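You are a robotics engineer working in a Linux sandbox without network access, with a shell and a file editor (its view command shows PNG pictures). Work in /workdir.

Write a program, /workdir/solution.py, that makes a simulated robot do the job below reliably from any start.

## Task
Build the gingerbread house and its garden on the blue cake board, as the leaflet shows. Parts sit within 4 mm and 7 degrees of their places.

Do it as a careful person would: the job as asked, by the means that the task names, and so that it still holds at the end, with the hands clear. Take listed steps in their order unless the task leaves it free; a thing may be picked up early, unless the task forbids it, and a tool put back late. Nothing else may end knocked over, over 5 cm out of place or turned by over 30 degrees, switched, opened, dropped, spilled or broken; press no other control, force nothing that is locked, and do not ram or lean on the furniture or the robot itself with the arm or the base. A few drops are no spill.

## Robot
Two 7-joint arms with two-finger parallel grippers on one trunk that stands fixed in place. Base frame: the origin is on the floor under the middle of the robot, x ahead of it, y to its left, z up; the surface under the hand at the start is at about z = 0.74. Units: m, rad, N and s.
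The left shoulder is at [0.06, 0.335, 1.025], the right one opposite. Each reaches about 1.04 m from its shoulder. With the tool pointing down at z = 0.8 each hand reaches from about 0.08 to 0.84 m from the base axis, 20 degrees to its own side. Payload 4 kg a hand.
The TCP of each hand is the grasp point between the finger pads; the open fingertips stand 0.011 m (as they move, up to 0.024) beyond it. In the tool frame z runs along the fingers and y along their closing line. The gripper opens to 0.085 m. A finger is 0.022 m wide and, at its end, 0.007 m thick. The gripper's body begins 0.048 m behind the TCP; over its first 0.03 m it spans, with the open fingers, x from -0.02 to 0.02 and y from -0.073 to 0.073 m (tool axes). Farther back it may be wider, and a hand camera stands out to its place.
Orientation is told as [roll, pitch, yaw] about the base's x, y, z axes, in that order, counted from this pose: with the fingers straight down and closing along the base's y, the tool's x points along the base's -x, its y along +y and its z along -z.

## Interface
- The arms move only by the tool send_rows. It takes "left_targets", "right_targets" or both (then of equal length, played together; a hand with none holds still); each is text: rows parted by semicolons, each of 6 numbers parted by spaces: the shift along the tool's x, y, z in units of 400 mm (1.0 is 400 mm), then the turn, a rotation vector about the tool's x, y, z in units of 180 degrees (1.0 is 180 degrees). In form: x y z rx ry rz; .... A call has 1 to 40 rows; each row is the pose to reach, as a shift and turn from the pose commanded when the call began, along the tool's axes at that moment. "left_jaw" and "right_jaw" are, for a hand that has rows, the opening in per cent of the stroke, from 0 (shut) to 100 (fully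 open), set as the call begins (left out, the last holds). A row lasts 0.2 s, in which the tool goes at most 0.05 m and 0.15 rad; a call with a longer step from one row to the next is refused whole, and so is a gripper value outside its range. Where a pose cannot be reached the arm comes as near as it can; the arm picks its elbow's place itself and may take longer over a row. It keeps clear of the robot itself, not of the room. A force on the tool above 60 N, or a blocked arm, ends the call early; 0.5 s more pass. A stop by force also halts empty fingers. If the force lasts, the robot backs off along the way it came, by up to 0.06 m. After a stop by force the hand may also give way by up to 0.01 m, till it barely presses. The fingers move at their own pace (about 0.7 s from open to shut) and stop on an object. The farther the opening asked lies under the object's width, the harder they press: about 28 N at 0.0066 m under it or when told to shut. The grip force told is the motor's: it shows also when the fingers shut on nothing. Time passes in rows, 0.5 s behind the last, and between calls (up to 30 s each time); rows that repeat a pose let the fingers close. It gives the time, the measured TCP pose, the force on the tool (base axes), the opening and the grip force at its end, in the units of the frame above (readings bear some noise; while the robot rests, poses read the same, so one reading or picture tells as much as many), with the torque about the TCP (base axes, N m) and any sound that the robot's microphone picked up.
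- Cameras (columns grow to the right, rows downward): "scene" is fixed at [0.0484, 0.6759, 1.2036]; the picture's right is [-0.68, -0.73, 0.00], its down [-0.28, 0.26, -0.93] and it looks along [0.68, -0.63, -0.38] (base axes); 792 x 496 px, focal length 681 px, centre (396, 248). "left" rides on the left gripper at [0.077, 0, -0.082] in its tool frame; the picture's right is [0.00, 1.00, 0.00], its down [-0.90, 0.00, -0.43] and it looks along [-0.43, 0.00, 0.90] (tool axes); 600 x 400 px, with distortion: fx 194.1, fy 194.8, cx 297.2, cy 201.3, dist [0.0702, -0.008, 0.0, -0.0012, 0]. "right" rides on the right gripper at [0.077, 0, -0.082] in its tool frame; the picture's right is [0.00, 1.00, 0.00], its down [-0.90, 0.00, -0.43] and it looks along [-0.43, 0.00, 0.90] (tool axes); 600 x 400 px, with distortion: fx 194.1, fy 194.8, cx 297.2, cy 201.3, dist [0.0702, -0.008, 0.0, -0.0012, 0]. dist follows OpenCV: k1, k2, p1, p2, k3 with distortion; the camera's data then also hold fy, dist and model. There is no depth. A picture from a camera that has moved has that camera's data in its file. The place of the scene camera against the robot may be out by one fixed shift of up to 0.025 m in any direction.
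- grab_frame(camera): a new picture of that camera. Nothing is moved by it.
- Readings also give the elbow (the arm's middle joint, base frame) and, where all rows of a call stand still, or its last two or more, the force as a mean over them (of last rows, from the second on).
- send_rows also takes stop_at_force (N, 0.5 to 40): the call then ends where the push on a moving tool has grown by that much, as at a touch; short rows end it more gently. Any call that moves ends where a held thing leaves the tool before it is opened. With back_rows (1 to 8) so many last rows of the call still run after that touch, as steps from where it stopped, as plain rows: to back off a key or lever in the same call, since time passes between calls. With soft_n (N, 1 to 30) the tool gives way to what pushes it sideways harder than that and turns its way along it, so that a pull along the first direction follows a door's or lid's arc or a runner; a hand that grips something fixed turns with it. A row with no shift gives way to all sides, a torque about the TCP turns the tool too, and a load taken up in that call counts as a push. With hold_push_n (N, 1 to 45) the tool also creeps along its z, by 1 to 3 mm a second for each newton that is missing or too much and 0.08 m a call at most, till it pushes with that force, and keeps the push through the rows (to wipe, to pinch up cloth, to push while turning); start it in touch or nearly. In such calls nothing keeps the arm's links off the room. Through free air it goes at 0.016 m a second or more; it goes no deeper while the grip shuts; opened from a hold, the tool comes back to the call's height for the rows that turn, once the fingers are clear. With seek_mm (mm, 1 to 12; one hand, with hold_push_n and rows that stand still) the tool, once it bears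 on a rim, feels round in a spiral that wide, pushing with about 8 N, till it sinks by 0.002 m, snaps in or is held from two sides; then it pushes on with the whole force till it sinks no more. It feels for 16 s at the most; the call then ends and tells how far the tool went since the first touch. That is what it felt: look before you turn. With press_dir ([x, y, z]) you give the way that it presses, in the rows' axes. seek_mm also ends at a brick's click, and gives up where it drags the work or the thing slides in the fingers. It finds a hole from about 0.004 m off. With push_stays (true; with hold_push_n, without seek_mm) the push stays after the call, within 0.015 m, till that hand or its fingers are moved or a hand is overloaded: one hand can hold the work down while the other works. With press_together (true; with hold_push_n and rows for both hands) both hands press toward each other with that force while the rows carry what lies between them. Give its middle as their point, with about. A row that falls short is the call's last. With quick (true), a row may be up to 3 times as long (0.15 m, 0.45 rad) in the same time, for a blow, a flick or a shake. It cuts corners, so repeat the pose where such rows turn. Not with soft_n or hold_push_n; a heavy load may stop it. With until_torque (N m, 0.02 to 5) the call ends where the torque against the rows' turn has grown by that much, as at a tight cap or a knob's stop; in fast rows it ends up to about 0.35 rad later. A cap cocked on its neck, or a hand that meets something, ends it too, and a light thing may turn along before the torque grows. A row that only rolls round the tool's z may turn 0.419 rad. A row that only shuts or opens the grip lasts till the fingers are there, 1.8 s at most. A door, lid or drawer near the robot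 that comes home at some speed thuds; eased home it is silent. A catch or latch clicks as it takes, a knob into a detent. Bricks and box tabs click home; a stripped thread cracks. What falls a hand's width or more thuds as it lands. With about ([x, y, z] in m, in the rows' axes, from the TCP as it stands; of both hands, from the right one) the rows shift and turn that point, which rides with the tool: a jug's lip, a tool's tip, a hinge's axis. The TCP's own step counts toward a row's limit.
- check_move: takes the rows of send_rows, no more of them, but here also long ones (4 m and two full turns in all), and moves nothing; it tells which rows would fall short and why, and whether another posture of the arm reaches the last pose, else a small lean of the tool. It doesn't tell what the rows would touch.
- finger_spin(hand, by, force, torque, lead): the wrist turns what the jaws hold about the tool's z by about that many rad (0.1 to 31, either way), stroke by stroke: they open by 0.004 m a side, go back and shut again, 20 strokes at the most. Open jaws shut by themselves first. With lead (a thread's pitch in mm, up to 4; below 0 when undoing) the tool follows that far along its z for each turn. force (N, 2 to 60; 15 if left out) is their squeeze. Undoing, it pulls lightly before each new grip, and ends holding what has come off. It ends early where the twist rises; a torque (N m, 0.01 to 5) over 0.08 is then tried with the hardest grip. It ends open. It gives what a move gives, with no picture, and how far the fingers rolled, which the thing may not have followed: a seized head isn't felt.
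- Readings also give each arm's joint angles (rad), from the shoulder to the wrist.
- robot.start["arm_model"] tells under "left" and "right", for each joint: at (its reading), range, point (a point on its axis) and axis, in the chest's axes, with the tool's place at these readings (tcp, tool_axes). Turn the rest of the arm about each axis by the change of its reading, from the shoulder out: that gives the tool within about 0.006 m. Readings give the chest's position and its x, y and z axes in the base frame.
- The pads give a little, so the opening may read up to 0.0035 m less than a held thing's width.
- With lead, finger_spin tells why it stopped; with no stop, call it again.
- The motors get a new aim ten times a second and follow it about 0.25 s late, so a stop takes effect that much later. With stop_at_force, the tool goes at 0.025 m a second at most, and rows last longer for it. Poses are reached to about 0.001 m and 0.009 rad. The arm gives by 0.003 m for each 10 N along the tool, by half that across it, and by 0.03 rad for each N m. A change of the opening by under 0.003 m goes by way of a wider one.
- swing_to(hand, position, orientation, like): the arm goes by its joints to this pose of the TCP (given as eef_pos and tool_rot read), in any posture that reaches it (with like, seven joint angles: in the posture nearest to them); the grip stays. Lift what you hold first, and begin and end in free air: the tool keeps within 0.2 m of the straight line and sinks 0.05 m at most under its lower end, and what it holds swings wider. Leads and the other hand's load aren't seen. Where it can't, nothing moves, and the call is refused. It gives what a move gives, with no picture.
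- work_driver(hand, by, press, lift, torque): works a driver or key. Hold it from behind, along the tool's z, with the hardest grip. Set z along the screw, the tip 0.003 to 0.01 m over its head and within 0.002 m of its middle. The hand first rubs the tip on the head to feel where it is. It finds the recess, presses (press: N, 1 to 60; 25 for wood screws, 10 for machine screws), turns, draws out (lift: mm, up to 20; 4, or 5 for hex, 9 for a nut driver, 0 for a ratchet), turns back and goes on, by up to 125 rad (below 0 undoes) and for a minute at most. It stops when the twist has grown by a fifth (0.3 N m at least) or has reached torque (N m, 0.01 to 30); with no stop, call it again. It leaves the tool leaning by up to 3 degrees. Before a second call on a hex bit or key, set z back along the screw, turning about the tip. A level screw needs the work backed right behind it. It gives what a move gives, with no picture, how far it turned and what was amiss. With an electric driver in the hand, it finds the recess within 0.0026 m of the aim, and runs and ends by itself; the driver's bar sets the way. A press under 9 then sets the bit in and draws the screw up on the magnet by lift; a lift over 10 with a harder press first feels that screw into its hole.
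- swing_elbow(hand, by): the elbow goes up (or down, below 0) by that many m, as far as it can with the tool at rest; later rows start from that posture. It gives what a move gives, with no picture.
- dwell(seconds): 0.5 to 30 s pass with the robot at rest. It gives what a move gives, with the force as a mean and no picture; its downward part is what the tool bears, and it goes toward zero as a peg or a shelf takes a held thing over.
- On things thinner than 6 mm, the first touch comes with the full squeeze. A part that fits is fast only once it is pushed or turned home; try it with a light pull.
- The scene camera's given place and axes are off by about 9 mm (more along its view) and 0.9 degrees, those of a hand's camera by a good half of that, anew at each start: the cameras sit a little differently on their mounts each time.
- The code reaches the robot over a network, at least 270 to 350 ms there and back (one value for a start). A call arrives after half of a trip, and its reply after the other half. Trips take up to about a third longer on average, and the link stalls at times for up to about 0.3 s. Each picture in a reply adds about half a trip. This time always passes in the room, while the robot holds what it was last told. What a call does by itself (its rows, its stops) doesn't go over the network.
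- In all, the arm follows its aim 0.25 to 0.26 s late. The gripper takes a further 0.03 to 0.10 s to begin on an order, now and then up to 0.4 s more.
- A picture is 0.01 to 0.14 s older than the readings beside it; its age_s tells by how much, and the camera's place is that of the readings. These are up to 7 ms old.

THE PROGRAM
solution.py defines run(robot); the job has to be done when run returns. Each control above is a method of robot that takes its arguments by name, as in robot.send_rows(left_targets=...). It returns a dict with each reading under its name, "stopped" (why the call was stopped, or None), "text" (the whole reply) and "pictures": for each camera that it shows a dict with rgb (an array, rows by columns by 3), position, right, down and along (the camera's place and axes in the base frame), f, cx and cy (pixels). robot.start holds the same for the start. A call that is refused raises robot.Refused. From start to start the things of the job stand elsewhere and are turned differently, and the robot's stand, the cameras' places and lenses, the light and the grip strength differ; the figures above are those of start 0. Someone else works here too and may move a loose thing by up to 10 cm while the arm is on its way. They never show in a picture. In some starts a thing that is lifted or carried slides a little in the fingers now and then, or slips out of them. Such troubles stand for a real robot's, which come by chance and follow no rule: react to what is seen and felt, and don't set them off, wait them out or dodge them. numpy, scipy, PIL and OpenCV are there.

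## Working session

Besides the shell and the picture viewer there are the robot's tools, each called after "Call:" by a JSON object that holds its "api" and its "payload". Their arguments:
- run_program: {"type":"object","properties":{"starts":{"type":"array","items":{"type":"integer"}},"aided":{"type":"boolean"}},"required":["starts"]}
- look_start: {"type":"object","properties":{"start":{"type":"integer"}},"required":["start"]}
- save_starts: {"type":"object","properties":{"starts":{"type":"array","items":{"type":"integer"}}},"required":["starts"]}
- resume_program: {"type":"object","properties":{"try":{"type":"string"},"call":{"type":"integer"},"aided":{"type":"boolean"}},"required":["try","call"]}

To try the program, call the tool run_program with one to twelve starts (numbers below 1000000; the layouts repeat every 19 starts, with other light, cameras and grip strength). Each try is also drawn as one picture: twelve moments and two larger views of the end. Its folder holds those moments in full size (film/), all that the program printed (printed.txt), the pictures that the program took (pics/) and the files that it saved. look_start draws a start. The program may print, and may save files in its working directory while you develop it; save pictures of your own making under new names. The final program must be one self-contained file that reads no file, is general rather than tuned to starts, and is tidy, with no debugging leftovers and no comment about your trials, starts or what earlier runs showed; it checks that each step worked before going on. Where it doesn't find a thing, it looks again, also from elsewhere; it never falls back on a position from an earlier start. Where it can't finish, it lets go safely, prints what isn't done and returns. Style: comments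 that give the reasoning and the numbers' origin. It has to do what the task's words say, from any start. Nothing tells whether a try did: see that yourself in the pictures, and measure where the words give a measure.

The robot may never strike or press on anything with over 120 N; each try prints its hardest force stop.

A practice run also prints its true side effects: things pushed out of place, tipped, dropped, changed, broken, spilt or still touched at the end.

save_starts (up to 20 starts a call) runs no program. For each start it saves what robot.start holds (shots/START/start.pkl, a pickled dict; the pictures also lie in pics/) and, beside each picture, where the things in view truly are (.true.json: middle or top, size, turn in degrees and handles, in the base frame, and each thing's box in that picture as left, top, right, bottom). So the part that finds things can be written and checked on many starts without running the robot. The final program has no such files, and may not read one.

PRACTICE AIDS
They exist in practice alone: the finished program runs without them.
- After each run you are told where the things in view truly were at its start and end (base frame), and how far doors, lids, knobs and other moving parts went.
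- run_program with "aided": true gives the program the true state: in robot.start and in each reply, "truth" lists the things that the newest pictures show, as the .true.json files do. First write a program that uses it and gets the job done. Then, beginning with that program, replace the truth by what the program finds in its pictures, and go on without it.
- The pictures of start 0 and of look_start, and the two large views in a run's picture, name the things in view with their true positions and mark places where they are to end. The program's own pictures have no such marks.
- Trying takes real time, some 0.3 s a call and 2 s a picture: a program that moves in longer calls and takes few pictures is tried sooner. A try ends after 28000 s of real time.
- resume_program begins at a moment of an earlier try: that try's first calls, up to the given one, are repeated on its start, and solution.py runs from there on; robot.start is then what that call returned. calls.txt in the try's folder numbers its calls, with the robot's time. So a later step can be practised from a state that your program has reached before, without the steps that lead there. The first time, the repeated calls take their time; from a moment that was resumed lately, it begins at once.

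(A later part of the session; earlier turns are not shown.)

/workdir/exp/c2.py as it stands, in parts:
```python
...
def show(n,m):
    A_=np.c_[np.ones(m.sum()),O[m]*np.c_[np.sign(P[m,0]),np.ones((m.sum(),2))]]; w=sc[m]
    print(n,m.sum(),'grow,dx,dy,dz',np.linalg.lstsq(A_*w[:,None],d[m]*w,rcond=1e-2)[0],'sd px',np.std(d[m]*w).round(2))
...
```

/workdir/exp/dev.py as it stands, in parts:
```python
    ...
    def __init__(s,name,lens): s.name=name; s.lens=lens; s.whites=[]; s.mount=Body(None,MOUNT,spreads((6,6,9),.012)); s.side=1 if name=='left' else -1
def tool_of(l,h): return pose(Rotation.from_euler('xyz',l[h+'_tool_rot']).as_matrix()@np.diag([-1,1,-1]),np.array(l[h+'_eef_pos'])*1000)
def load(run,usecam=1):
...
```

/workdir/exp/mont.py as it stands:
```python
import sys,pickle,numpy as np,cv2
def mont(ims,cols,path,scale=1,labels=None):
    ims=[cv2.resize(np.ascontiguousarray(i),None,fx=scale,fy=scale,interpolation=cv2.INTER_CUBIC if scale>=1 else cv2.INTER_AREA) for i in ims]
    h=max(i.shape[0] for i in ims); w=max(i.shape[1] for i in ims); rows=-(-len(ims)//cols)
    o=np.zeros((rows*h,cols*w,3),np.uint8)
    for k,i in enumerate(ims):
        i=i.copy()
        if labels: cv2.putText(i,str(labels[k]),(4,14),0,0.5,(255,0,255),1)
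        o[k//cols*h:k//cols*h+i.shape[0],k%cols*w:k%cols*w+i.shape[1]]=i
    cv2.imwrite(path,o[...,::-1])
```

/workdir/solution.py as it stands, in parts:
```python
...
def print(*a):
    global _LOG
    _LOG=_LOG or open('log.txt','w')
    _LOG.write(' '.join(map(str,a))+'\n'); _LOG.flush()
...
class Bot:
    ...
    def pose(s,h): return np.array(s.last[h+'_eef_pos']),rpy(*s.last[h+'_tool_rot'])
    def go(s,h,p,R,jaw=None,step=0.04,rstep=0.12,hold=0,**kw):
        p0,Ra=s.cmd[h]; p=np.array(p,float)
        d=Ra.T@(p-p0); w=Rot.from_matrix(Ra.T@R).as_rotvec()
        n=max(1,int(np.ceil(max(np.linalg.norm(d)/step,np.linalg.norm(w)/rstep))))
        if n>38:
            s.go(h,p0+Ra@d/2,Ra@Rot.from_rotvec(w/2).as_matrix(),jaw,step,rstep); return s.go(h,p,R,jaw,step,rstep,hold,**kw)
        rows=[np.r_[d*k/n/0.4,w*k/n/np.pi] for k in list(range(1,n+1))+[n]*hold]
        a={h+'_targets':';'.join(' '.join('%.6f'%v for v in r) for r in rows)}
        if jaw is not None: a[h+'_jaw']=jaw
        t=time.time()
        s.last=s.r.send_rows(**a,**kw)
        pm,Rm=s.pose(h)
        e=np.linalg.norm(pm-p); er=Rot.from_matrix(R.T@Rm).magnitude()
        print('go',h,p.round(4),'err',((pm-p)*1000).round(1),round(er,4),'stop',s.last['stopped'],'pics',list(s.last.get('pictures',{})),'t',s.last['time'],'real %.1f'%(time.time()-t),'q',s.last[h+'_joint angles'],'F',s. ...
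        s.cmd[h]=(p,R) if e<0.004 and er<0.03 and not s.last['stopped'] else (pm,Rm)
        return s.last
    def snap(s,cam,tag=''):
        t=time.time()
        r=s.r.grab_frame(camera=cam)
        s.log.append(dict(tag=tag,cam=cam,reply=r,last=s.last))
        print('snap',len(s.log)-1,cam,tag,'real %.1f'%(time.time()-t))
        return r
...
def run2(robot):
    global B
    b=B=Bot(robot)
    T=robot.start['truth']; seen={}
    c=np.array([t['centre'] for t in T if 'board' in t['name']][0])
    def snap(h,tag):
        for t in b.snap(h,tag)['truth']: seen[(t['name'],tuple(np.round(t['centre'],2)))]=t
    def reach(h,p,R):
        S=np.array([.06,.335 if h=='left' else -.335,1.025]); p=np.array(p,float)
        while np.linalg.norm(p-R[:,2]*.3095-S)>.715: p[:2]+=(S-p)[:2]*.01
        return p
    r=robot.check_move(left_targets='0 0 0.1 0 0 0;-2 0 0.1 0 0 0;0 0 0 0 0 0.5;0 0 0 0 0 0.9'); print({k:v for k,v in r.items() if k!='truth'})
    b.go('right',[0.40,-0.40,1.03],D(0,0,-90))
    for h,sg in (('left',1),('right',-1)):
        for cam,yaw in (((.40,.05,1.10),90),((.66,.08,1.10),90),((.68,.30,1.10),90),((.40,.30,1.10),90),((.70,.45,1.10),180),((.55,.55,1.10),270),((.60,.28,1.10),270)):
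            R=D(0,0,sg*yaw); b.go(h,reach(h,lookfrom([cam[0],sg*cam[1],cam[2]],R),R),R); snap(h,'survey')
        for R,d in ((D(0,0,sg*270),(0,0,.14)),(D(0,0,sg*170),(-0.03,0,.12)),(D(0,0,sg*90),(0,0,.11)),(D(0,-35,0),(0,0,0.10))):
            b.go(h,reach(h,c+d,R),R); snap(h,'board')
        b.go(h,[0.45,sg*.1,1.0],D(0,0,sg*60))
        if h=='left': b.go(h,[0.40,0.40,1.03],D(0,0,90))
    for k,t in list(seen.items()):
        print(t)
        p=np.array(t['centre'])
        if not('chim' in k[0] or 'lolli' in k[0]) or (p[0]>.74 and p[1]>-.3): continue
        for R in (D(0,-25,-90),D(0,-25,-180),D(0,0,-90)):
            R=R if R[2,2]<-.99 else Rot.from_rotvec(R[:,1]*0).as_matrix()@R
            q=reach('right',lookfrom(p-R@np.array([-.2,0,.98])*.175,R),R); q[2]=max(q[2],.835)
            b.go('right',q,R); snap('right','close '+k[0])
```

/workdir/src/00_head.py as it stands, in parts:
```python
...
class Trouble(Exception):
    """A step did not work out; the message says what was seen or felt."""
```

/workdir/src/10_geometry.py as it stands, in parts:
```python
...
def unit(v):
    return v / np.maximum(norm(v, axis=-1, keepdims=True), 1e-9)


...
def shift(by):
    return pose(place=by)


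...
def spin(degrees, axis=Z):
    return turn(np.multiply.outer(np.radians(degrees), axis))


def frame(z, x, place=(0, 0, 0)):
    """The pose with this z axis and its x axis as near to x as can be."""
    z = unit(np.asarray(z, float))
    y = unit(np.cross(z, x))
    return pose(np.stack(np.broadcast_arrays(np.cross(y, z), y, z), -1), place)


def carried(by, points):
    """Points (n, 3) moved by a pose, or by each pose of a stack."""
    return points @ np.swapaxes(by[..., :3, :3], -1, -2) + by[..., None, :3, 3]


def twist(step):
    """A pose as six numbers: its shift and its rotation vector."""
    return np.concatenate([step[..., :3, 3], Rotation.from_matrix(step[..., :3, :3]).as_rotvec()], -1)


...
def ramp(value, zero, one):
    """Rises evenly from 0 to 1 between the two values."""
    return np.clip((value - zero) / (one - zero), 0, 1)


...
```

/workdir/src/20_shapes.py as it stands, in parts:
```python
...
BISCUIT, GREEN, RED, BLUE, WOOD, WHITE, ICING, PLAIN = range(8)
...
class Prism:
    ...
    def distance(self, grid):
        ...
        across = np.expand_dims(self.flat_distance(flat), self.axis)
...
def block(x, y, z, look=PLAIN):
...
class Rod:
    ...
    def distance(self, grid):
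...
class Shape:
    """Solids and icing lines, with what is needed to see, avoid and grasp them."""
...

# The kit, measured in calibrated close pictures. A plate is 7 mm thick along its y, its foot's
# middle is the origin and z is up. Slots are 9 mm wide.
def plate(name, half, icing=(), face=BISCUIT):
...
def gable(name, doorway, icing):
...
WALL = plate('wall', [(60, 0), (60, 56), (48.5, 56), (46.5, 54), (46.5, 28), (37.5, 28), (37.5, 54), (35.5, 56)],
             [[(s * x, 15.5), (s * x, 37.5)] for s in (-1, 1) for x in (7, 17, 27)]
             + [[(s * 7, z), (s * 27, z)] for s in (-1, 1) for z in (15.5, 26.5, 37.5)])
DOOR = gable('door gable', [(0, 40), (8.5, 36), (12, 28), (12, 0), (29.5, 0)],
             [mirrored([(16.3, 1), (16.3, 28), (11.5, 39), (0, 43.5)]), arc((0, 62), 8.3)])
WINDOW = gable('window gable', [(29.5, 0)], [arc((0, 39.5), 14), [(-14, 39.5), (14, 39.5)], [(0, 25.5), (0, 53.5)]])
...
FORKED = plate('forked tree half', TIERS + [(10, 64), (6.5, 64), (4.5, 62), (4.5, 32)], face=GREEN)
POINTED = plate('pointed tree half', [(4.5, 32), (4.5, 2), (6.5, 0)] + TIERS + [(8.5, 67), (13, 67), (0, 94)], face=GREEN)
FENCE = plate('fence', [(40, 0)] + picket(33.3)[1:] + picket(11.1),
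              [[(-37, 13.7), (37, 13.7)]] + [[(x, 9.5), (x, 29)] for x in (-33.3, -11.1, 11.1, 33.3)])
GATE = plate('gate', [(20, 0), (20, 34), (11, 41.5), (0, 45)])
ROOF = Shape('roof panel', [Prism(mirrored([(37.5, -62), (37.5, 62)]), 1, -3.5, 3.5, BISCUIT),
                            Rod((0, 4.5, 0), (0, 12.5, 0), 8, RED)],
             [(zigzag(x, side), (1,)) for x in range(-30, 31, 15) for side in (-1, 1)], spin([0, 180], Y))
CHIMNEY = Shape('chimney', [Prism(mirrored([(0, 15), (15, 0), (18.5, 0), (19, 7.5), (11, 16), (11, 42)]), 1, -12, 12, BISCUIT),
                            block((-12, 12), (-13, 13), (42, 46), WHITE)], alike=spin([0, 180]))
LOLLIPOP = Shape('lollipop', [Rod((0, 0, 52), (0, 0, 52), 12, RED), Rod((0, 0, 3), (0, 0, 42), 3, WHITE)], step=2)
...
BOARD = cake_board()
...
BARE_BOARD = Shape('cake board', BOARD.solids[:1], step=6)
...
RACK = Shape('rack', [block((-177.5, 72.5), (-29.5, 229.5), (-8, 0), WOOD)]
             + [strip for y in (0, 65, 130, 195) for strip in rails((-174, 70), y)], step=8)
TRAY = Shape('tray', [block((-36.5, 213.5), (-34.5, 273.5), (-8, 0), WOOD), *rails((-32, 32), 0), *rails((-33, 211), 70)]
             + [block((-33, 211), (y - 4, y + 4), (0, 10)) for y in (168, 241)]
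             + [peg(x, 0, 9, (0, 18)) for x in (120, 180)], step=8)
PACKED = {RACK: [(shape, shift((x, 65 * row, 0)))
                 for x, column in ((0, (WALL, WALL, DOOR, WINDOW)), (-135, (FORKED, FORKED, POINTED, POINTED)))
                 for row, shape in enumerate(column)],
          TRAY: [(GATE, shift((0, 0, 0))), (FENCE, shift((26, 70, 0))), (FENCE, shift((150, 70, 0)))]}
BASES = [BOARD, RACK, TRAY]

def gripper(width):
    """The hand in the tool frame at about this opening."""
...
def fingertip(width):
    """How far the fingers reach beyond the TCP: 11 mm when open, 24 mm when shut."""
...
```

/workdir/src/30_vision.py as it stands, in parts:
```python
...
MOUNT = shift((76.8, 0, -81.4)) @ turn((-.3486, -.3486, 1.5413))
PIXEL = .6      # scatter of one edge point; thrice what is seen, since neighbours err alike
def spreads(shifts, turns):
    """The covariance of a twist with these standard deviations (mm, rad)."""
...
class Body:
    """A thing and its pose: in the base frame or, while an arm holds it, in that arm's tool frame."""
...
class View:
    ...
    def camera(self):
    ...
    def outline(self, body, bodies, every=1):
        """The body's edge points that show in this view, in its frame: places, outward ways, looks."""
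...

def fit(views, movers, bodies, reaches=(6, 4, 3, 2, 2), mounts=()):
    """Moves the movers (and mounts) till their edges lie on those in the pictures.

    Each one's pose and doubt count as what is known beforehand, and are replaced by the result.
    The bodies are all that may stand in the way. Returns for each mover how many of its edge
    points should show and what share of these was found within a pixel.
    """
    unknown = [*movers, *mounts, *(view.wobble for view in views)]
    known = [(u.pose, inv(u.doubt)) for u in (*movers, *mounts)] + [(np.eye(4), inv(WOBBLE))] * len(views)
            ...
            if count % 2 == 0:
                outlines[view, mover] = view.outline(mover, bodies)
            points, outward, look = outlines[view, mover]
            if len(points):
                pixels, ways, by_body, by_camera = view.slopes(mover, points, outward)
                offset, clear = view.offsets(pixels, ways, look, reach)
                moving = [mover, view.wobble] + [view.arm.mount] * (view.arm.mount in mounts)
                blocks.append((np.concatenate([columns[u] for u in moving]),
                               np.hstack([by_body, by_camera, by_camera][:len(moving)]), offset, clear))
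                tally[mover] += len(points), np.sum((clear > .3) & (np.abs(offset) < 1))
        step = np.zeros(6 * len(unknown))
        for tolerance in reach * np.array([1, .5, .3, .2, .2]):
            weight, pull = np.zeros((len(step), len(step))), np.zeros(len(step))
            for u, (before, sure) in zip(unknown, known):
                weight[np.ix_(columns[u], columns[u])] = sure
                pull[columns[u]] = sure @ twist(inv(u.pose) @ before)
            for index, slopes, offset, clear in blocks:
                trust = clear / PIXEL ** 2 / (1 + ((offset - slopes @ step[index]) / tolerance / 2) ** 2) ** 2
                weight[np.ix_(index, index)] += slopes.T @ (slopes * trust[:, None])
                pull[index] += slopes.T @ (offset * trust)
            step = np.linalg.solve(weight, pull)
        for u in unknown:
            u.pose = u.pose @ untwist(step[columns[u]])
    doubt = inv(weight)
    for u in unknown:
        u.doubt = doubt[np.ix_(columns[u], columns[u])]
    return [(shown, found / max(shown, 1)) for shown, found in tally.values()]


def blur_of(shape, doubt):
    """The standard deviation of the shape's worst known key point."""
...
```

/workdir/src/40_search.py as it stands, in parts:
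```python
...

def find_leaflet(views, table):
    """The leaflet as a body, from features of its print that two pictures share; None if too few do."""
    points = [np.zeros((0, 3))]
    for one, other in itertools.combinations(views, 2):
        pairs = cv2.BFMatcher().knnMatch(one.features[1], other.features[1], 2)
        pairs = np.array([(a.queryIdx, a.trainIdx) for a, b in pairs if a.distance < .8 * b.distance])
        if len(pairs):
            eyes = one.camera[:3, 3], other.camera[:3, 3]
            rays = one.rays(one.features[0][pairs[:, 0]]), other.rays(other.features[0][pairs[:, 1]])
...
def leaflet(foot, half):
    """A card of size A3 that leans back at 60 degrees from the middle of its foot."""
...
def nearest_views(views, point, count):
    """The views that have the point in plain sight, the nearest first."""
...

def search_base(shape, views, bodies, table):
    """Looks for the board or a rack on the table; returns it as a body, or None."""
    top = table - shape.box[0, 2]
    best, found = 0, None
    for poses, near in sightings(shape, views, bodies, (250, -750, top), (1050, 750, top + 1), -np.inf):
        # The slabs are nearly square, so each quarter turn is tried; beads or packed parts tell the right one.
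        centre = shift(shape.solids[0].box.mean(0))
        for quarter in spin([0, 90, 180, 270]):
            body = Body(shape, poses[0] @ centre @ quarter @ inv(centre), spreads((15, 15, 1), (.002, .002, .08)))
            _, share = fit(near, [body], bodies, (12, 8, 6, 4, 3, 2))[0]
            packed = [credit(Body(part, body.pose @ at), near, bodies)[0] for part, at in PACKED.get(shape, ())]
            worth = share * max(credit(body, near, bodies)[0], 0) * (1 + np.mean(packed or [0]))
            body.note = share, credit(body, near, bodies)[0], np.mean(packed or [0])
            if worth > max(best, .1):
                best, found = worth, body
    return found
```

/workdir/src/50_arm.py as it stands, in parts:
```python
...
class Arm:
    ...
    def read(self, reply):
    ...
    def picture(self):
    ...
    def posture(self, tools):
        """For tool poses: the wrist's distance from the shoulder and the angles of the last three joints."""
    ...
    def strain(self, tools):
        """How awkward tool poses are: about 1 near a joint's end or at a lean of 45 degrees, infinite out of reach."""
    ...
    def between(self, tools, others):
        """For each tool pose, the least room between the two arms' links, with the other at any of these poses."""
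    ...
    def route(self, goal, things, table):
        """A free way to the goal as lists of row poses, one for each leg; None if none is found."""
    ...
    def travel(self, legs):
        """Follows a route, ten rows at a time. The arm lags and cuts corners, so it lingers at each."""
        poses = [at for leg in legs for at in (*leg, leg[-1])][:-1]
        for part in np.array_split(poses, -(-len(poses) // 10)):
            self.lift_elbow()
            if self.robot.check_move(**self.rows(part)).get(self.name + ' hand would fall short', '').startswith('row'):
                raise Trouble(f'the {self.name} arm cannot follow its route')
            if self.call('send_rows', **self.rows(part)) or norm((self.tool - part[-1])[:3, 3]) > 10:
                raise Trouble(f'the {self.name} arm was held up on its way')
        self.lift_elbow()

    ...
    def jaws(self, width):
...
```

```bash
cd /workdir; cat > src/60_grasps.py <<'E'

# -------------------------------------------------------------------------------------- grasps

BACK = 45       # a hand comes to a grasp, and leaves it, from this far behind


def backed(tool, shares=1):
    return tool @ shift(-BACK * np.multiply.outer(shares, Z))


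def opening(width):
    """How far the fingers open to take or leave a thing: 4.5 mm or more on each side, where they can."""
    return min(4 * np.ceil((width + 9) / 4), 85)


def pinch(shape, tips):
    """What shutting does with the fingertips' middle at these poses: the tool's poses, the widths and the costs."""
    patches = shape.patches(2.5, icing=False)
    corners = shape.solids[0].corners(np.inf) if shape in (FORKED, POINTED) else np.zeros((0, 3))
    normals = np.vstack([patches['normal'], 0 * corners])
    x, y, z = np.moveaxis(carried(inv(tips).astype(np.float32), np.vstack([patches['at'], corners]).astype(np.float32)), -1, 0)
    under = (abs(x) < 9.5) & (z > -36) & (z < -.5)      # the pads, 22 by 37.5 mm, less a margin
    around = (abs(x) < 12.5) & (z < 1.2)
    ends, wider, middles, radii, square = [], [], [], [], []
    for side in (1, -1):
        end = np.where(under, side * y, -99).max(1)
        touch = under & (side * y > end[:, None] - .6)
        on_corner = touch[:, len(patches['at']):].sum(1) > 1        # the tip of a tree's tier lies flat on a pad
        touch = touch / np.maximum(touch.sum(1, keepdims=True), 1)
        middle = np.c_[dot(touch, x), dot(touch, z)]
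        ends.append(end)
        wider.append(np.where(around, side * y, -99).max(1) - end)
        middles.append(middle)
        radii.append(np.sqrt(np.maximum(dot(touch, x * x + z * z) - dot(middle, middle), 0)))
        square.append(np.maximum(side * dot(unit(touch @ normals), tips[:, :3, 1]), .96 * on_corner))
    width, middle = np.sum(ends, 0), np.mean(middles, 0)
    radius, square, wider = np.min(radii, 0), np.min(square, 0), np.sum(wider, 0)
    centre = carried(inv(tips), np.average(patches['at'], 0, patches['area'])[None])[:, 0, ::2]
    # The two contacts must face each other, within 26 degrees of square, and nothing may reach the links or the body.
    holds = ((width > 5) & (width < 80.5) & (square > .9) & (wider < 3)
             & (norm(middles[0] - middles[1], axis=1) < np.sum(radii, 0) + 1.5)
             & ~((abs(x) < 24) & (z < -35) | (z < -70)).any(1))
    cost = (5 / (radius + 2) + 20 * (1 - square) + wider / 2 + norm(middle - centre, axis=1) / 40 + width / 70
            + abs(middle[:, 0]) / 6 + 1.5 * ramp(middle[:, 1], -7, -2) + ramp(middle[:, 1], -16, -30))
    width = np.clip(width, 0, 85)
    tools = tips @ shift(np.c_[0 * width, (ends[0] - ends[1]) / 2, -fingertip(width)])
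    return tools[holds], width[holds], cost[holds]


@lru_cache(None)
def grasps(shape):
    """All grasps of a shape: the tool's poses in its frame, the widths, and costs that are 0 for the surest.

    Each bit of the surface is tried under a pad, from all round and at several depths.
    """
    patches = shape.patches(6.5, icing=False)
    at, normal = patches['at'], patches['normal']
    faces, others = normal[:, 1] > .999, abs(normal[:, 1]) < .999
    lines = [(at[faces], normal[faces], [12 * Z]), (at[others], normal[others], [2.7 * Z, 7 * Z, 13 * Z])]
    if shape in (DOOR, WINDOW):     # a gable that lies flat has no parallel edges near enough; foot and slope serve
        foot = others & (at[:, 2] < 1)
        lines += [(at[foot], carried(spin(angle, Y), normal[foot]), [2.7 * Z]) for angle in (-22.5, 22.5)]
    if shape in (FORKED, POINTED):
        lines.append((np.outer((25, 46, 67), Z), X[None], [2.7 * Z, 7 * Z, 13 * Z]))
    if shape is ROOF:               # the knob is short, so a leaning hand takes it with a corner of its pads
        lines.append((shape.solids[1].b, spin(np.arange(0, 180, 15), Y)[:, :3, 0],
                      [(x, 0, z) for x in (-5, 0, 5) for z in (3, 4.5, 6)]))
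    tips = []
    for places, normals, offsets in lines:
        # The tool's y lies along the normal; its turns about that begin square to a plate.
        closing = frame(normals, np.where(abs(normals[:, 1:2]) > .99, Z, Y), places) @ spin(90, X)
        tips += [(closing[:, None] @ spin(np.arange(0, 360, 15), Y) @ shift(offset)).reshape(-1, 4, 4) for offset in offsets]
    tips = np.concatenate(tips)
    tools, widths, costs = map(np.concatenate, zip(*[pinch(shape, part) for part in np.array_split(tips, len(tips) // 200)]))
    # The two sides of a grasp find it twice.
    closing = tools[:, :3, 1] * np.sign(tools[:, :3, 1] @ (1, .7, .3))[:, None]
    kept = np.unique(np.c_[tools[:, :3, 3], 20 * tools[:, :3, 2], 20 * closing].round(), axis=0, return_index=True)[1]
    return (np.concatenate([tools[kept], tools[kept] @ spin(180)]), np.tile(widths[kept], 2),
            np.tile(costs[kept] - costs.min(), 2))


def headroom(shape, at, things, table, margin):
    """How far the shape must rise from this pose to be so far from everything."""
    lifts = np.arange(2, 120, 2.)
    return lifts[np.argmax(np.r_[gap(shape, shift(np.outer(lifts, Z)) @ at, things, table)[:-1] >= margin, True])]


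def tightness(least):
    """The cost of passing things at this distance."""
    return 4 * ramp(least, 5, 0) + ramp(least, 12, 4) if least > .1 else np.inf


class Site:
    """Where a part lies or is to go, and what each grasp of it costs an arm there.

    The poses are those that the part may have in the hand there. Each may ask for a wider opening.
    """

    def __init__(self, arm, shape, poses, things, table, holds, wider=0):
        self.poses, self.things, self.table, self.widths = poses, things, table, holds[1]
        self.wider = np.broadcast_to(wider, len(poses))
        self.lift = headroom(shape, poses[0], things, table, 12)
        self.tools = poses[:, None] @ holds[0]
        self.strain = self.wider[:, None] / 10 + np.max(
            [arm.strain(at) for at in (self.tools, backed(self.tools), shift(self.lift * Z) @ self.tools)], 0)
        self.least, self.best = self.strain.min(0), {}

    def cost(self, k):
        """The cost of grasp k, in the best of the poses; best[k] then tells which that is."""
        if k not in self.best:
            best = np.inf, 0
            for twin in np.argsort(self.strain[:, k])[:10]:
                if self.strain[twin, k] < best[0]:
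                    best = min(best, (self.strain[twin, k] + tightness(self.room(twin, k)), twin))
            self.best[k] = best
        return self.best[k][0]

    def room(self, twin, k):
        tool, wide = self.tools[twin, k], gripper(opening(self.widths[k] + self.wider[twin]))
        shares = np.array([0, .3, .6, 1])
        least = np.inf
        for hand, tools, every in ((wide, tool[None], 5), (wide, backed(tool, shares), 1),
                                   (gripper(self.widths[k]), shift(np.outer(shares, self.lift * Z)) @ tool, 1)):
            if least > 0:
                least = min(least, gap(hand, tools, self.things, self.table, every).min())
        return least


class Meeting:
    """What each grasp of a part costs while the other hand has it by a given grasp."""

    def __init__(self, shape, grip, width):
        self.grip, self.width = grip, width
        self.grips, self.widths, _ = grasps(shape)
        # Below 55 degrees the wrists meet; beyond 140 the hands would have to lie level.
        angle = np.degrees(np.arccos(np.clip(self.grips[:, :3, 2] @ grip[:3, 2], -1, 1)))
        apart = norm(self.grips[:, :3, 3] + 10 * self.grips[:, :3, 2] - grip[:3, 3] - 10 * grip[:3, 2], axis=1)
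        self.least = np.where((angle > 55) & (angle < 145), 2 * ramp(angle, 90, 145) + ramp(apart, 50, 10), np.inf)

    def cost(self, k):
        hands = (self.grip, self.width), (self.grips[k], self.widths[k])
        least = np.inf
        for every, shares in ((5, [0]), (1, [0, .3, .6, 1])):
            for (moving, width), (still, held) in (hands, hands[::-1]):
                if least > 2:
                    least = min(least, gap(gripper(opening(width)), backed(moving, shares), [(gripper(held), still)], every=every).min())
        return self.least[k] + tightness(least - 2)


def cheapest(own, sites, patience=1200):
    """The cost and number of the grasp that costs least at all the sites together; the cost is infinite if none serves."""
    bounds = own + sum(site.least for site in sites)
    order = np.argsort(bounds)[:np.isfinite(bounds).sum()]
    best = np.inf, 0
    # After the most promising ones a thinned choice will do, since neighbours are much alike.
    for k in np.r_[order[:300], order[300::len(order) // patience + 1]]:
        total, rest = own[k], bounds[k] - own[k]
        for site in sites:
            if total + rest < best[0]:
                total, rest = total + site.cost(k), rest - site.least[k]
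            else:
                total = np.inf
        best = min(best, (total, k))
    return best
E
cat > src/70_job.py <<'E'

# ----------------------------------------------------------------------------------------- job

def roof_place(side):
    """A panel lies on the gables' slopes of 45 degrees with its lower edge against their hooks."""
    return frame(Y, (1, 0, -side) * np.array(side), (30.3 * side, 25, 72.7)) @ spin(180)


# The leaflet's steps, with each part's place on the board. Within a step the order is free.
STEPS = [[(WALL, shift((36 * side, 25, 0)) @ spin(90)) for side in (-1, 1)],
         [(DOOR, shift((0, -17, 0))), (WINDOW, shift((0, 67, 0)))],
         [(ROOF, roof_place(side)) for side in (-1, 1)],
         [(CHIMNEY, shift((0, 25, 92.9)))],
         [(FORKED, shift((108 * side, 30, 0))) for side in (-1, 1)],
         [(POINTED, shift((108 * side, 30, 0)) @ spin(90)) for side in (-1, 1)],
         [(LOLLIPOP, shift((80 * side, -35, 0))) for side in (-1, 1)],
         [(GATE, shift((0, -80, 0)))] + [(FENCE, shift((90 * side, -80, 0))) for side in (-1, 1)]]

# Each hand's first look round, as the left one makes it: the TCP, the camera's bearing from it and the
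# tool's lean away from the robot. All are above the leaflet's top and, together, show each spot twice.
SURVEY = [((430, 170, 1020), 270, 0), ((620, 330, 1020), 270, 0), ((450, 450, 1020), 280, 0), ((640, 420, 1020), 20, 0),
          ((470, 380, 1020), 90, 0), ((620, 170, 1030), 90, 25), ((500, -20, 1020), 90, 10)]
TABLE_ZONE = (280, -750), (1020, 750)


class Scene:
    """What stands on the table, and the ways to find it out."""

    def __init__(self, robot):
        self.arms = left, right = Arm(robot, 'left'), Arm(robot, 'right')
        left.other, right.other = right, left
        self.table, self.bodies, self.board = 740, [], None

    def things(self, *but):
        return [(body.shape, body.pose) for body in self.bodies if body.arm is None and body not in but]

    def go(self, arm, goal):
        """Takes the tool to a pose by a free way; the other arm makes room if it must and holds nothing."""
        legs = arm.route(goal, self.things(), self.table)
        if legs is None and not arm.other.held and self.park(arm.other):
            legs = arm.route(goal, self.things(), self.table)
        if legs is None:
            raise Trouble(f'the {arm.name} arm has no free way')
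        arm.travel(legs)

    def park(self, arm):
        """Takes an arm to its own side, high above everything; returns whether it moved."""
        home = frame(-Z, X, (400, 470 * arm.side, 1000))
        legs = norm((arm.tool - home)[:3, 3]) > 20 and arm.route(home, self.things(), self.table)
        if legs:
            arm.travel(legs)
        return bool(legs)

    def nearer_arm(self, point):
        return min(self.arms, key=lambda arm: norm(arm.shoulder - point))

    def survey(self):
        views = []
        for arm in self.arms:
            self.park(arm.other)
            arm.jaws(85)
            for place, bearing, lean in SURVEY:
                self.go(arm, shift(np.multiply(place, (1, arm.side, 1))) @ spin(-lean, Y) @ spin(bearing * arm.side) @ frame(-Z, X))
                views.append(arm.picture())
        return views

    def viewpoints(self, arm, target, near, far, busy=None):
        """Tool poses that are free and have the target in the part of the picture that the fingers leave open.

        They keep clear of the other arm at the busy poses too. Those that are easy to get to come first.
        """
        count = 2000
        turns = frame(RANDOM.normal(0, .5, (count, 3)) * (1, 1, 0) - Z, RANDOM.normal(size=(count, 3)))
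        rays = unit(RANDOM.uniform((-.8, -.55, 1), (.8, 0, 1), (count, 3))) * RANDOM.uniform(near, far, (count, 1))
        tools = shift(target - carried(turns @ arm.mount.pose, rays[:, None])[:, 0]) @ turns
        effort = arm.strain(tools) + abs(arm.posture(tools)[3] - arm.joints[6]) / 3 + RANDOM.uniform(0, 2, count)
        tools = tools[np.argsort(effort)[:min(150, np.isfinite(effort).sum())]]
        things = self.things()
        if busy is not None:
            tools = tools[arm.between(tools, busy) > 35]
            things += [thing for at in busy for thing in arm.other.load(at)]
        return tools[arm.room(tools, things, self.table, 2) >= 14]

    def visit(self, arm, tools):
        """Takes a picture from the first of these poses that the arm gets to."""
        for tool in tools[:4]:
            legs = arm.route(tool, self.things(), self.table)
            if legs:
                arm.travel(legs)
                return arm.picture()
        raise Trouble(f'the {arm.name} hand finds no place to look from')

    def look_round(self, arm, target, near, far, views):
        """Looks at a point from as different a side and with as different a turn of the hand as can be."""
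        tools = self.viewpoints(arm, target, near, far)
        eyes = tools @ arm.mount.pose
        new = [np.min([norm(eye[:3, 3] - view.camera[:3, 3]) / near + norm(eye[:3, :3] - view.camera[:3, :3]) / 2
                       for view in views] or [0]) for eye in eyes]
        return self.visit(arm, tools[np.argsort(np.negative(new), kind='stable')])

    def look_at(self, arm, body, busy=None):
        """Looks at a body from where a picture adds most to what is known of it."""
        middle = carried(body.place(), body.shape.middle[None])[0]
        near = 90 + .6 * body.shape.radius
        tools = self.viewpoints(arm, middle, near, near + 90, busy)[:25]
        if len(tools) < 5:
            tools = np.concatenate([tools, self.viewpoints(arm, middle, near + 60, near + 250, busy)[:20]])
        blurs = [foreseen(arm.view(tool), body, self.bodies) for tool in tools]
        return self.visit(arm, tools[np.argsort(blurs * np.linspace(1, 1.3, len(tools)))])

    def calibrate(self, views):
        """Fits the board and both cameras' mounts together; the board may lie either way round."""
        mounts = [arm.mount for arm in self.arms]
        results = []
        for at in self.board.pose @ spin([0, 180]):
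            for shape, reaches in ((BARE_BOARD, (24, 16, 12, 8, 5, 3)), (BOARD, (4, 3, 2, 2))):
                board = Body(shape, at, spreads((20, 20, 3), (.003, .003, .1)))
                for mount in mounts:
                    mount.pose, mount.doubt = MOUNT if shape is BARE_BOARD else mount.pose, spreads((6, 6, 9), .012)
                _, share = fit(views, [board], [], reaches, mounts)[0]
                at = board.pose
            results.append((share, at, [mount.pose for mount in mounts]))
        share, self.board.pose, poses = max(results, key=lambda result: result[0])
        for mount, at in zip(mounts, poses):
            mount.pose = at
        for view in views:
            view.wobble.pose = np.eye(4)
        self.table = self.board.pose[2, 3] - 12.5
        return share > .65

    def explore(self):
        """Finds the board, the cameras' true places, the leaflet, the racks and all parts."""
        views = self.survey()
        self.board = search_base(BARE_BOARD, views, [], self.table)
        if not self.board:
            raise Trouble('the cake board is not to be seen')
        self.board.shape, centre = BOARD, self.board.pose[:3, 3]
        # Till it is found, the leaflet is taken to stand right behind the board, and all else to be as high as a gable.
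        self.bodies = [leaflet(shift((carried(self.board.pose, BOARD.keys)[:, 0].max(), centre[1], self.table)), 400),
                       Body(Shape('parts', [block((-400, 400), (-800, 800), (0, 100))], cell=5), shift(centre))]
        close = []
        for _ in range(3):
            for arm in self.arms[::-1]:
                self.park(arm.other)
                for _ in range(4):
                    close.append(self.look_round(arm, centre, 190, 270, [view for view in close if view.arm is arm]))
            if self.calibrate(close + nearest_views(views, centre, 4)):
                break
        else:
            raise Trouble('the cake board does not look as it should')
        card = find_leaflet(nearest_views(views + close, centre + (220, 0, 100), 12), self.table)
        for arm in self.arms * 3:
            if not card:
                self.park(arm.other)
                views.append(self.look_round(arm, centre + (220, 0, 100), 300, 450, views))
                card = find_leaflet(nearest_views(views + close, centre + (220, 0, 100), 20), self.table)
        self.bodies = [self.board, card or self.bodies[0]]
        for rack, packed in PACKED.items():
            found = search_base(rack, views, self.bodies, self.table)
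            if found:
                self.bodies += [found] + [Body(shape, found.pose @ at) for shape, at in packed]
        for shape in (ROOF, ROOF, LOLLIPOP, LOLLIPOP, CHIMNEY):
            self.search(shape, views, *TABLE_ZONE, 50)

    def search(self, shape, views, low, high, height):
        body = search(shape, views, self.bodies, (*low, self.table + 4), (*high, self.table + height), self.table)
        self.bodies += [body] if body else []
        return body
E
python - <<'E'
p='/workdir/src/30_vision.py'; s=open(p).read()
s=s.replace("""np.hstack([by_body, by_camera, by_camera][:len(moving)]), offset, clear))""","""np.hstack([by_body, by_camera, by_camera][:len(moving)]), offset, clear, look))""")
s=s.replace("""            for index, slopes, offset, clear in blocks:""","""            for index, slopes, offset, clear, look in blocks:""")
s=s.replace("""                weight[np.ix_(index, index)] += slopes.T @ (slopes * trust[:, None])
                pull[index] += slopes.T @ (offset * trust)
""","""                weights = weighed(slopes, trust, look)
                weight[np.ix_(index, index)] += weights @ slopes
                pull[index] += weights @ offset
""")
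s=s.replace('''def fit(views''','''def weighed(slopes, trust, look):
    """Least-squares weights of edge points. Blur makes a whole outline seem up to 0.3 pixels too fat or too thin."""
    shared = trust * (look != ICING)
    return slopes.T * trust - np.outer(slopes.T @ shared, shared) / (shared.sum() + 1 / .3 ** 2)


def fit(views''')
s+='''

def foreseen(view, body, bodies):
    """The blur that would be left of a body's pose after a picture from this view."""
    points, outward, look = view.outline(body, bodies, 2)
    slopes = view.slopes(body, points, outward)[2]
    return blur_of(body.shape, inv(inv(body.doubt) + weighed(slopes, np.full(len(look), 1 / PIXEL ** 2), look) @ slopes))
'''
open(p,'w').write(s)
p='/workdir/src/20_shapes.py'; s=open(p).read()
s=s.replace("BASES = [BOARD, RACK, TRAY]","BASES = [BOARD, BARE_BOARD, RACK, TRAY]")
open(p,'w').write(s)
E
cat > build.py <<'E'
import glob,sys
s=''.join(open(f).read() for f in sorted(glob.glob('/workdir/src/*.py')))
for f in sys.argv[1:]: s+='\n\n'+open(f).read()
compile(s,'solution.py','exec'); open('/workdir/solution.py','w').write(s); print(len(s.splitlines()),'lines')
E
cat > exp/hooks.py <<'E'
# ---- practice hooks
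import time, pickle, os, traceback, resource, functools
np.set_printoptions(suppress=True,linewidth=220,precision=2)
_F=None; _T0=time.time(); _N=[0,0,0.]; _STORE={}
def log(*a):
    global _F
    _F=_F or open('log.txt','w')
    _F.write('[%d r%.0f c%.0f s%.0f] '%(_N[0],time.time()-_T0,time.process_time(),_N[2])+' '.join(map(str,a))+'\n'); _F.flush()
def ps(m): return '%s z%s x%s'%(m[:3,3].round(1),m[:3,2],m[:3,0])
class Spy:
    def __init__(s,r): s.r=r; s.start=r.start; s.Refused=r.Refused
    def __getattr__(s,n):
        def f(**k):
            r=getattr(s.r,n)(**k); _N[0]+=1; _N[2]=r.get('time',_N[2])
            h=k.get('hand') or k.get('camera') or ('left' if 'left_targets' in k else 'right')
            if n=='grab_frame': _STORE['truth']=r.get('truth')
            elif n=='check_move':
                if str(r.get(h+' hand would fall short')).startswith('row') or _N[0]<6: log('   check',r['text'])
            else: log('   .',n,h,str(k.get(h+'_targets','')).count(';')+1,{a:b for a,b in k.items() if 'targets' not in a and a!='hand'} or '',np.array(r[h+'_eef_pos'])*1000,'q',np.array(r[h+'_joint angles']),'F',r[h+'_ft_force'],'w',r[h+'_width'],(r['stopped'] or '')[-150:],r.get('sound') or r.get('sounds') or '')
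            return r
        return f
_pic=Arm.picture
def _picture(s):
    v=_pic(s); v.n=_N[1]; _N[1]+=1
    pickle.dump(dict(arm=s.name,tools={a.name:t for a,t in v.tools.items()},widths={a.name:a.width for a in v.tools},rgb=v.rgb,mounts={a.name:a.mount.pose for a in v.tools},white=np.nanmedian(s.whites,axis=0),truth=_STORE.get('truth'),
        bodies=snap()),open('v%03d.pkl'%v.n,'wb'))
    log('  pic',v.n,s.name); return v
Arm.picture=_picture
def snap():
    j=_STORE['job']; return [(b.shape.name,b.pose,b.arm and b.arm.name,b.shape.box) for b in j.bodies]
def begin(robot,cls):
    j=_STORE['job']=cls(Spy(robot)); pickle.dump({h:{k:(v if k!='rgb' else v*0) for k,v in robot.start['pictures'][h].items()} for h in('left','right')},open('lens.pkl','wb'))
    log('host',os.uname().nodename,os.cpu_count()); return j
def finish():
    log('end; memory MB',resource.getrusage(0).ru_maxrss//1024); pickle.dump(dict(bodies=snap(),table=_STORE['job'].table,mounts={a.name:a.mount.pose for a in _STORE['job'].arms}),open('end.pkl','wb'))
def wrap(cls,name,show=lambda a,r:''):
    f=getattr(cls,name) if cls else globals()[name]
    def g(*a,**k):
        t=time.process_time()
        try: r=f(*a,**k)
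        except Trouble as e: log(name,'TROUBLE',e); raise
        m=show(a,r)
        if m is not None: log(name,m,'(%.1fs)'%(time.process_time()-t))
        return r
    setattr(cls,name,g) if cls else globals().__setitem__(name,g)
wrap(None,'search',lambda a,r:(a[0].name,r and (ps(r.pose),np.array(r.note))))
wrap(None,'search_base',lambda a,r:(a[0].name,r and (ps(r.pose),np.array(r.note))))
wrap(None,'find_leaflet',lambda a,r:(len(a[0]),r and (ps(r.pose),r.shape.box[1,1])))
wrap(Scene,'calibrate',lambda a,r:(r,ps(a[0].board.pose),[twist(inv(MOUNT)@x.mount.pose)*np.repeat((1,1000),3) for x in a[0].arms]))
wrap(Arm,'route',lambda a,r:(a[0].name,r and [len(l) for l in r],ps(a[1])))
E
cat > exp/r1.py <<'E'
def run(robot):
    j=begin(robot,Scene)
    try:
        j.explore()
        pickle.dump(snap(),open('world.pkl','wb'))
    except Exception: log(traceback.format_exc())
    finish()
E
python build.py exp/hooks.py exp/r1.py; cd exp; python - <<'E'
from dev import *
class R: start=pickle.load(open('../shots/0/start.pkl','rb'))
j=Scene(R)
for s in(-1,1): print(roof_place(s))
for arm in j.arms:
    for place,bearing,lean in SURVEY:
        T=shift(np.multiply(place, (1, arm.side, 1))) @ spin(-lean, Y) @ spin(bearing * arm.side) @ frame(-Z, X)
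        print(np.array(arm.posture(T)),arm.strain(T),(T@MOUNT)[:3,3])
    t=time.time(); r=arm.route(frame(-Z, X, (400, 470 * arm.side, 1000)),[],740); print([len(l) for l in r],time.time()-t)
E
```

```text
1471 lines
[[  0.71   0.71   0.   -30.3 ]
 [  0.     0.     1.    25.  ]
 [  0.71  -0.71   0.    72.7 ]
 [  0.     0.     0.     1.  ]]
[[-0.71  0.71  0.   30.3 ]
 [ 0.    0.    1.   25.  ]
 [ 0.71  0.71  0.   72.7 ]
 [ 0.    0.    0.    1.  ]]
[506.92   0.     1.24   1.15] 0.0 [ 430.    93.2 1101.4]
[637.5    0.     1.46   1.56] 0.0 [ 620.   253.2 1101.4]
[508.     0.     1.24   1.68] 0.0 [ 463.34  374.37 1101.4 ]
[660.58   0.     1.52  -0.2 ] 3.469446951953614e-16 [ 712.17  446.27 1101.4 ]
[512.73   0.     1.25  -1.46] 0.0 [ 470.   456.8 1101.4]
[541.36   0.21   0.84  -2.04] 0.29747794901045727 [ 585.6   246.8  1103.77]
[604.4    0.12   1.25  -2.35] 0.04759647184167299 [ 485.87   56.8  1100.16]
[25] 0.1826033592224121
[506.79  -0.     1.24   1.15] 0.0 [ 430.   -93.2 1101.4]
[637.5   -0.     1.46   1.56] 0.0 [ 620.  -253.2 1101.4]
[508.09  -0.     1.24   1.68] 0.0 [ 463.34 -374.37 1101.4 ]
[660.64  -0.     1.52  -0.2 ] 3.469446951953614e-16 [ 712.17 -446.27 1101.4 ]
[512.76  -0.     1.25  -1.46] 0.0 [ 470.  -456.8 1101.4]
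[541.24   0.21   0.84  -2.04] 0.29747794901045727 [ 585.6  -246.8  1103.77]
[604.17   0.12   1.25  -2.35] 0.04759647184167299 [ 485.87  -56.8  1100.16]
[25] 0.006246328353881836
```

```bash
cd /workdir; python - <<'E'
p='src/70_job.py'; s=open(p).read()
a=s.index("def roof_place"); b=s.index("# The leaflet's steps")
s=s[:a]+s[b:]
s=s.replace("(ROOF, roof_place(side))","(ROOF, shift((30.3 * side, 25, 72.7)) @ spin(45 * side, Y) @ spin(90, X))")
s=s.replace("# The leaflet's steps, with each part's place on the board. Within a step the order is free.","""# The leaflet's steps, with each part's place on the board; within a step the order is free. The places
# follow from the beads and the parts' sizes: a roof panel lies on the gables' slopes, against their hooks.""")
open(p,'w').write(s)
E
python build.py exp/hooks.py exp/r1.py
```

```text
1467 lines
```

Call:
{"api": "run_program", "payload": {"starts": [0,2,10,17]}}

```text
start 0: the program ran to its end; ended at 1 s after 1 calls; force stops 0; side effects: none; picture: runs/008_start0/film.png
truly, at the start (base frame, m): blue cake board middle [0.683, 0.052, 0.752], turned -84.0 degrees; gingerbread door gable middle [0.728, 0.308, 0.797], turned -93.0 degrees; gingerbread window gable middle [0.792, 0.305, 0.797], turned -93.0 degrees; gingerbread wall middle [0.598, 0.313, 0.776], turned -93.0 degrees; forked tree half middle [0.604, 0.448, 0.78], turned -93.0 degrees; pointed tree half middle [0.734, 0.443, 0.795], turned -93.0 degrees; gingerbread fence middle [0.623, -0.264, 0.766], turned -89.0 degrees; gingerbread roof panel middle [0.779, -0.235, 0.77], turned 77.0 degrees; lollipop middle [0.527, -0.306, 0.752], turned -101.0 degrees; gingerbread wall middle [0.663, 0.311, 0.776], turned -93.0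 degrees; forked tree half middle [0.669, 0.445, 0.78], turned -93.0 degrees; pointed tree half middle [0.798, 0.44, 0.795], turned -93.0 degrees; gingerbread fence middle [0.625, -0.388, 0.766], turned -89.0 degrees; gingerbread roof panel middle [0.711, -0.384, 0.769], turned 19.0 degrees; lollipop middle [0.493, -0.393, 0.748], turned 145.0 degrees; gingerbread gate middle [0.552, -0.239, 0.77], turned -89.0 degrees
truly, at the end (base frame, m): blue cake board middle [0.683, 0.052, 0.752], turned -84.0 degrees; gingerbread door gable middle [0.728, 0.308, 0.797], turned -93.0 degrees; gingerbread window gable middle [0.792, 0.305, 0.797], turned -93.0 degrees; gingerbread wall middle [0.598, 0.313, 0.776], turned -93.0 degrees; forked tree half middle [0.604, 0.448, 0.78], turned -93.0 degrees; pointed tree half middle [0.734, 0.443, 0.795], turned -93.0 degrees; gingerbread fence middle [0.623, -0.264, 0.766], turned -89.0 degrees; gingerbread roof panel middle [0.779, -0.235, 0.77], turned 77.0 degrees; lollipop middle [0.527, -0.306, 0.752], turned -101.0 degrees; gingerbread wall middle [0.663, 0.311, 0.776], turned -93.0 degrees; forked tree half middle [0.669, 0.445, 0.78], turned -93.0 degrees; pointed tree half middle [0.798, 0.44, 0.795], turned -93.0 degrees; gingerbread fence middle [0.625, -0.388, 0.766], turned -89.0 degrees; gingerbread roof panel middle [0.711, -0.384, 0.769], turned 19.0 degrees; lollipop middle [0.493, -0.393, 0.748], turned 145.0 degrees; gingerbread gate middle [0.552, -0.239, 0.77], turned -89.0 degrees

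start 2: the program ran to its end; ended at 1 s after 1 calls; force stops 0; side effects: none; picture: runs/008_start2/film.png
truly, at the start (base frame, m): blue cake board middle [0.71, 0.074, 0.752], turned -179.0 degrees; gingerbread door gable middle [0.707, 0.35, 0.797], turned -77.0 degrees; gingerbread window gable middle [0.77, 0.364, 0.797], turned -77.0 degrees; gingerbread wall middle [0.58, 0.321, 0.776], turned -77.0 degrees; forked tree half middle [0.55, 0.453, 0.78], turned -77.0 degrees; pointed tree half middle [0.677, 0.482, 0.795], turned -77.0 degrees; gingerbread fence middle [0.606, -0.183, 0.766], turned -83.0 degrees; gingerbread roof panel middle [0.714, -0.152, 0.77], turned -124.0 degrees; lollipop middle [0.908, -0.161, 0.748], turned -164.0 degrees; gingerbread wall middle [0.643, 0.336, 0.776], turned -77.0 degrees; forked tree half middle [0.614, 0.467, 0.78], turned -77.0 degrees; pointed tree half middle [0.741, 0.496, 0.795], turned -77.0 degrees; gingerbread fence middle [0.621, -0.306, 0.766], turned -83.0 degrees; gingerbread roof panel middle [0.789, -0.295, 0.77], turned 139.0 degrees; lollipop middle [0.568, -0.175, 0.756], turned -158.0 degrees; gingerbread gate middle [0.533, -0.166, 0.77], turned -83.0 degrees
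truly, at the end (base frame, m): blue cake board middle [0.71, 0.074, 0.752], turned -179.0 degrees; gingerbread door gable middle [0.707, 0.35, 0.797], turned -77.0 degrees; gingerbread window gable middle [0.77, 0.364, 0.797], turned -77.0 degrees; gingerbread wall middle [0.58, 0.321, 0.776], turned -77.0 degrees; forked tree half middle [0.55, 0.453, 0.78], turned -77.0 degrees; pointed tree half middle [0.677, 0.482, 0.795], turned -77.0 degrees; gingerbread fence middle [0.606, -0.183, 0.766], turned -83.0 degrees; gingerbread roof panel middle [0.714, -0.152, 0.77], turned -124.0 degrees; lollipop middle [0.908, -0.161, 0.748], turned -164.0 degrees; gingerbread wall middle [0.643, 0.336, 0.776], turned -77.0 degrees; forked tree half middle [0.614, 0.467, 0.78], turned -77.0 degrees; pointed tree half middle [0.741, 0.496, 0.795], turned -77.0 degrees; gingerbread fence middle [0.621, -0.306, 0.766], turned -83.0 degrees; gingerbread roof panel middle [0.789, -0.295, 0.77], turned 139.0 degrees; lollipop middle [0.568, -0.175, 0.756], turned -158.0 degrees; gingerbread gate middle [0.533, -0.166, 0.77], turned -83.0 degrees

start 10: the program ran to its end; ended at 0 s after 1 calls; force stops 0; side effects: none; picture: runs/008_start10/film.png
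truly, at the start (base frame, m): blue cake board middle [0.624, -0.034, 0.752], turned -179.0 degrees; gingerbread door gable middle [0.661, 0.184, 0.797], turned -107.0 degrees; gingerbread window gable middle [0.723, 0.164, 0.797], turned -107.0 degrees; gingerbread wall middle [0.537, 0.223, 0.776], turned -107.0 degrees; forked tree half middle [0.577, 0.351, 0.78], turned -107.0 degrees; pointed tree half middle [0.701, 0.312, 0.795], turned -107.0 degrees; gingerbread fence middle [0.574, -0.252, 0.766], turned -90.0 degrees; gingerbread roof panel middle [0.686, -0.22, 0.77], turned 61.0 degrees; lollipop middle [0.544, -0.189, 0.752], turned 26.0 degrees; gingerbread wall middle [0.599, 0.203, 0.776], turned -107.0 degrees; forked tree half middle [0.639, 0.332, 0.78], turned -107.0 degrees; pointed tree half middle [0.763, 0.293, 0.795], turned -107.0 degrees; gingerbread fence middle [0.574, -0.376, 0.766], turned -90.0 degrees; gingerbread roof panel middle [0.754, -0.442, 0.767], turned 80.0 degrees; lollipop middle [0.722, -0.53, 0.748], turned -9.0 degrees; gingerbread gate middle [0.504, -0.226, 0.77], turned -90.0 degrees
truly, at the end (base frame, m): blue cake board middle [0.624, -0.034, 0.752], turned -179.0 degrees; gingerbread door gable middle [0.661, 0.184, 0.797], turned -107.0 degrees; gingerbread window gable middle [0.723, 0.164, 0.797], turned -107.0 degrees; gingerbread wall middle [0.537, 0.223, 0.776], turned -107.0 degrees; forked tree half middle [0.577, 0.351, 0.78], turned -107.0 degrees; pointed tree half middle [0.701, 0.312, 0.795], turned -107.0 degrees; gingerbread fence middle [0.574, -0.252, 0.766], turned -90.0 degrees; gingerbread roof panel middle [0.686, -0.22, 0.77], turned 61.0 degrees; lollipop middle [0.544, -0.189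, 0.752], turned 26.0 degrees; gingerbread wall middle [0.599, 0.203, 0.776], turned -107.0 degrees; forked tree half middle [0.639, 0.332, 0.78], turned -107.0 degrees; pointed tree half middle [0.763, 0.293, 0.795], turned -107.0 degrees; gingerbread fence middle [0.574, -0.376, 0.766], turned -90.0 degrees; gingerbread roof panel middle [0.754, -0.442, 0.767], turned 80.0 degrees; lollipop middle [0.722, -0.53, 0.748], turned -9.0 degrees; gingerbread gate middle [0.504, -0.226, 0.77], turned -90.0 degrees

start 17: the program ran to its end; ended at 9 s after 7 calls; force stops 0; side effects: none; picture: runs/008_start17/film.png
truly, at the start (base frame, m): blue cake board middle [0.73, 0.102, 0.752], turned 89.0 degrees; gingerbread door gable middle [0.716, 0.365, 0.797], turned -104.0 degrees; gingerbread window gable middle [0.78, 0.349, 0.797], turned -104.0 degrees; gingerbread wall middle [0.59, 0.396, 0.776], turned -104.0 degrees; forked tree half middle [0.622, 0.527, 0.78], turned -104.0 degrees; pointed tree half middle [0.748, 0.496, 0.795], turned -104.0 degrees; gingerbread fence middle [0.617, -0.176, 0.766], turned -91.0 degrees; gingerbread roof panel middle [0.747, -0.181, 0.77], turned -91.0 degrees; lollipop middle [0.528, -0.371, 0.751], turned -29.0 degrees; gingerbread wall middle [0.653, 0.38, 0.776], turned -104.0 degrees; forked tree half middle [0.685, 0.511, 0.78], turned -104.0 degrees; pointed tree half middle [0.812, 0.481, 0.795], turned -104.0 degrees; gingerbread fence middle [0.614, -0.3, 0.766], turned -91.0 degrees; gingerbread roof panel middle [0.825, -0.324, 0.763], turned -155.0 degrees; lollipop middle [0.596, -0.411, 0.748], turned -9.0 degrees; gingerbread gate middle [0.547, -0.149, 0.77], turned -91.0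 degrees
truly, at the end (base frame, m): blue cake board middle [0.73, 0.102, 0.752], turned 89.0 degrees; gingerbread door gable middle [0.716, 0.365, 0.797], turned -104.0 degrees; gingerbread window gable middle [0.78, 0.349, 0.797], turned -104.0 degrees; gingerbread wall middle [0.59, 0.396, 0.776], turned -104.0 degrees; forked tree half middle [0.622, 0.527, 0.78], turned -104.0 degrees; pointed tree half middle [0.748, 0.496, 0.795], turned -104.0 degrees; gingerbread fence middle [0.617, -0.176, 0.766], turned -91.0 degrees; gingerbread roof panel middle [0.747, -0.181, 0.77], turned -91.0 degrees; lollipop middle [0.528, -0.371, 0.751], turned -29.0 degrees; gingerbread wall middle [0.653, 0.38, 0.776], turned -104.0 degrees; forked tree half middle [0.685, 0.511, 0.78], turned -104.0 degrees; gingerbread fence middle [0.614, -0.3, 0.766], turned -91.0 degrees; gingerbread roof panel middle [0.825, -0.324, 0.763], turned -155.0 degrees; lollipop middle [0.596, -0.411, 0.748], turned -9.0 degrees; gingerbread gate middle [0.547, -0.149, 0.77], turned -91.0 degrees; gingerbread chimney middle [0.578, -0.055, 0.763], turned -35.0 degrees
```

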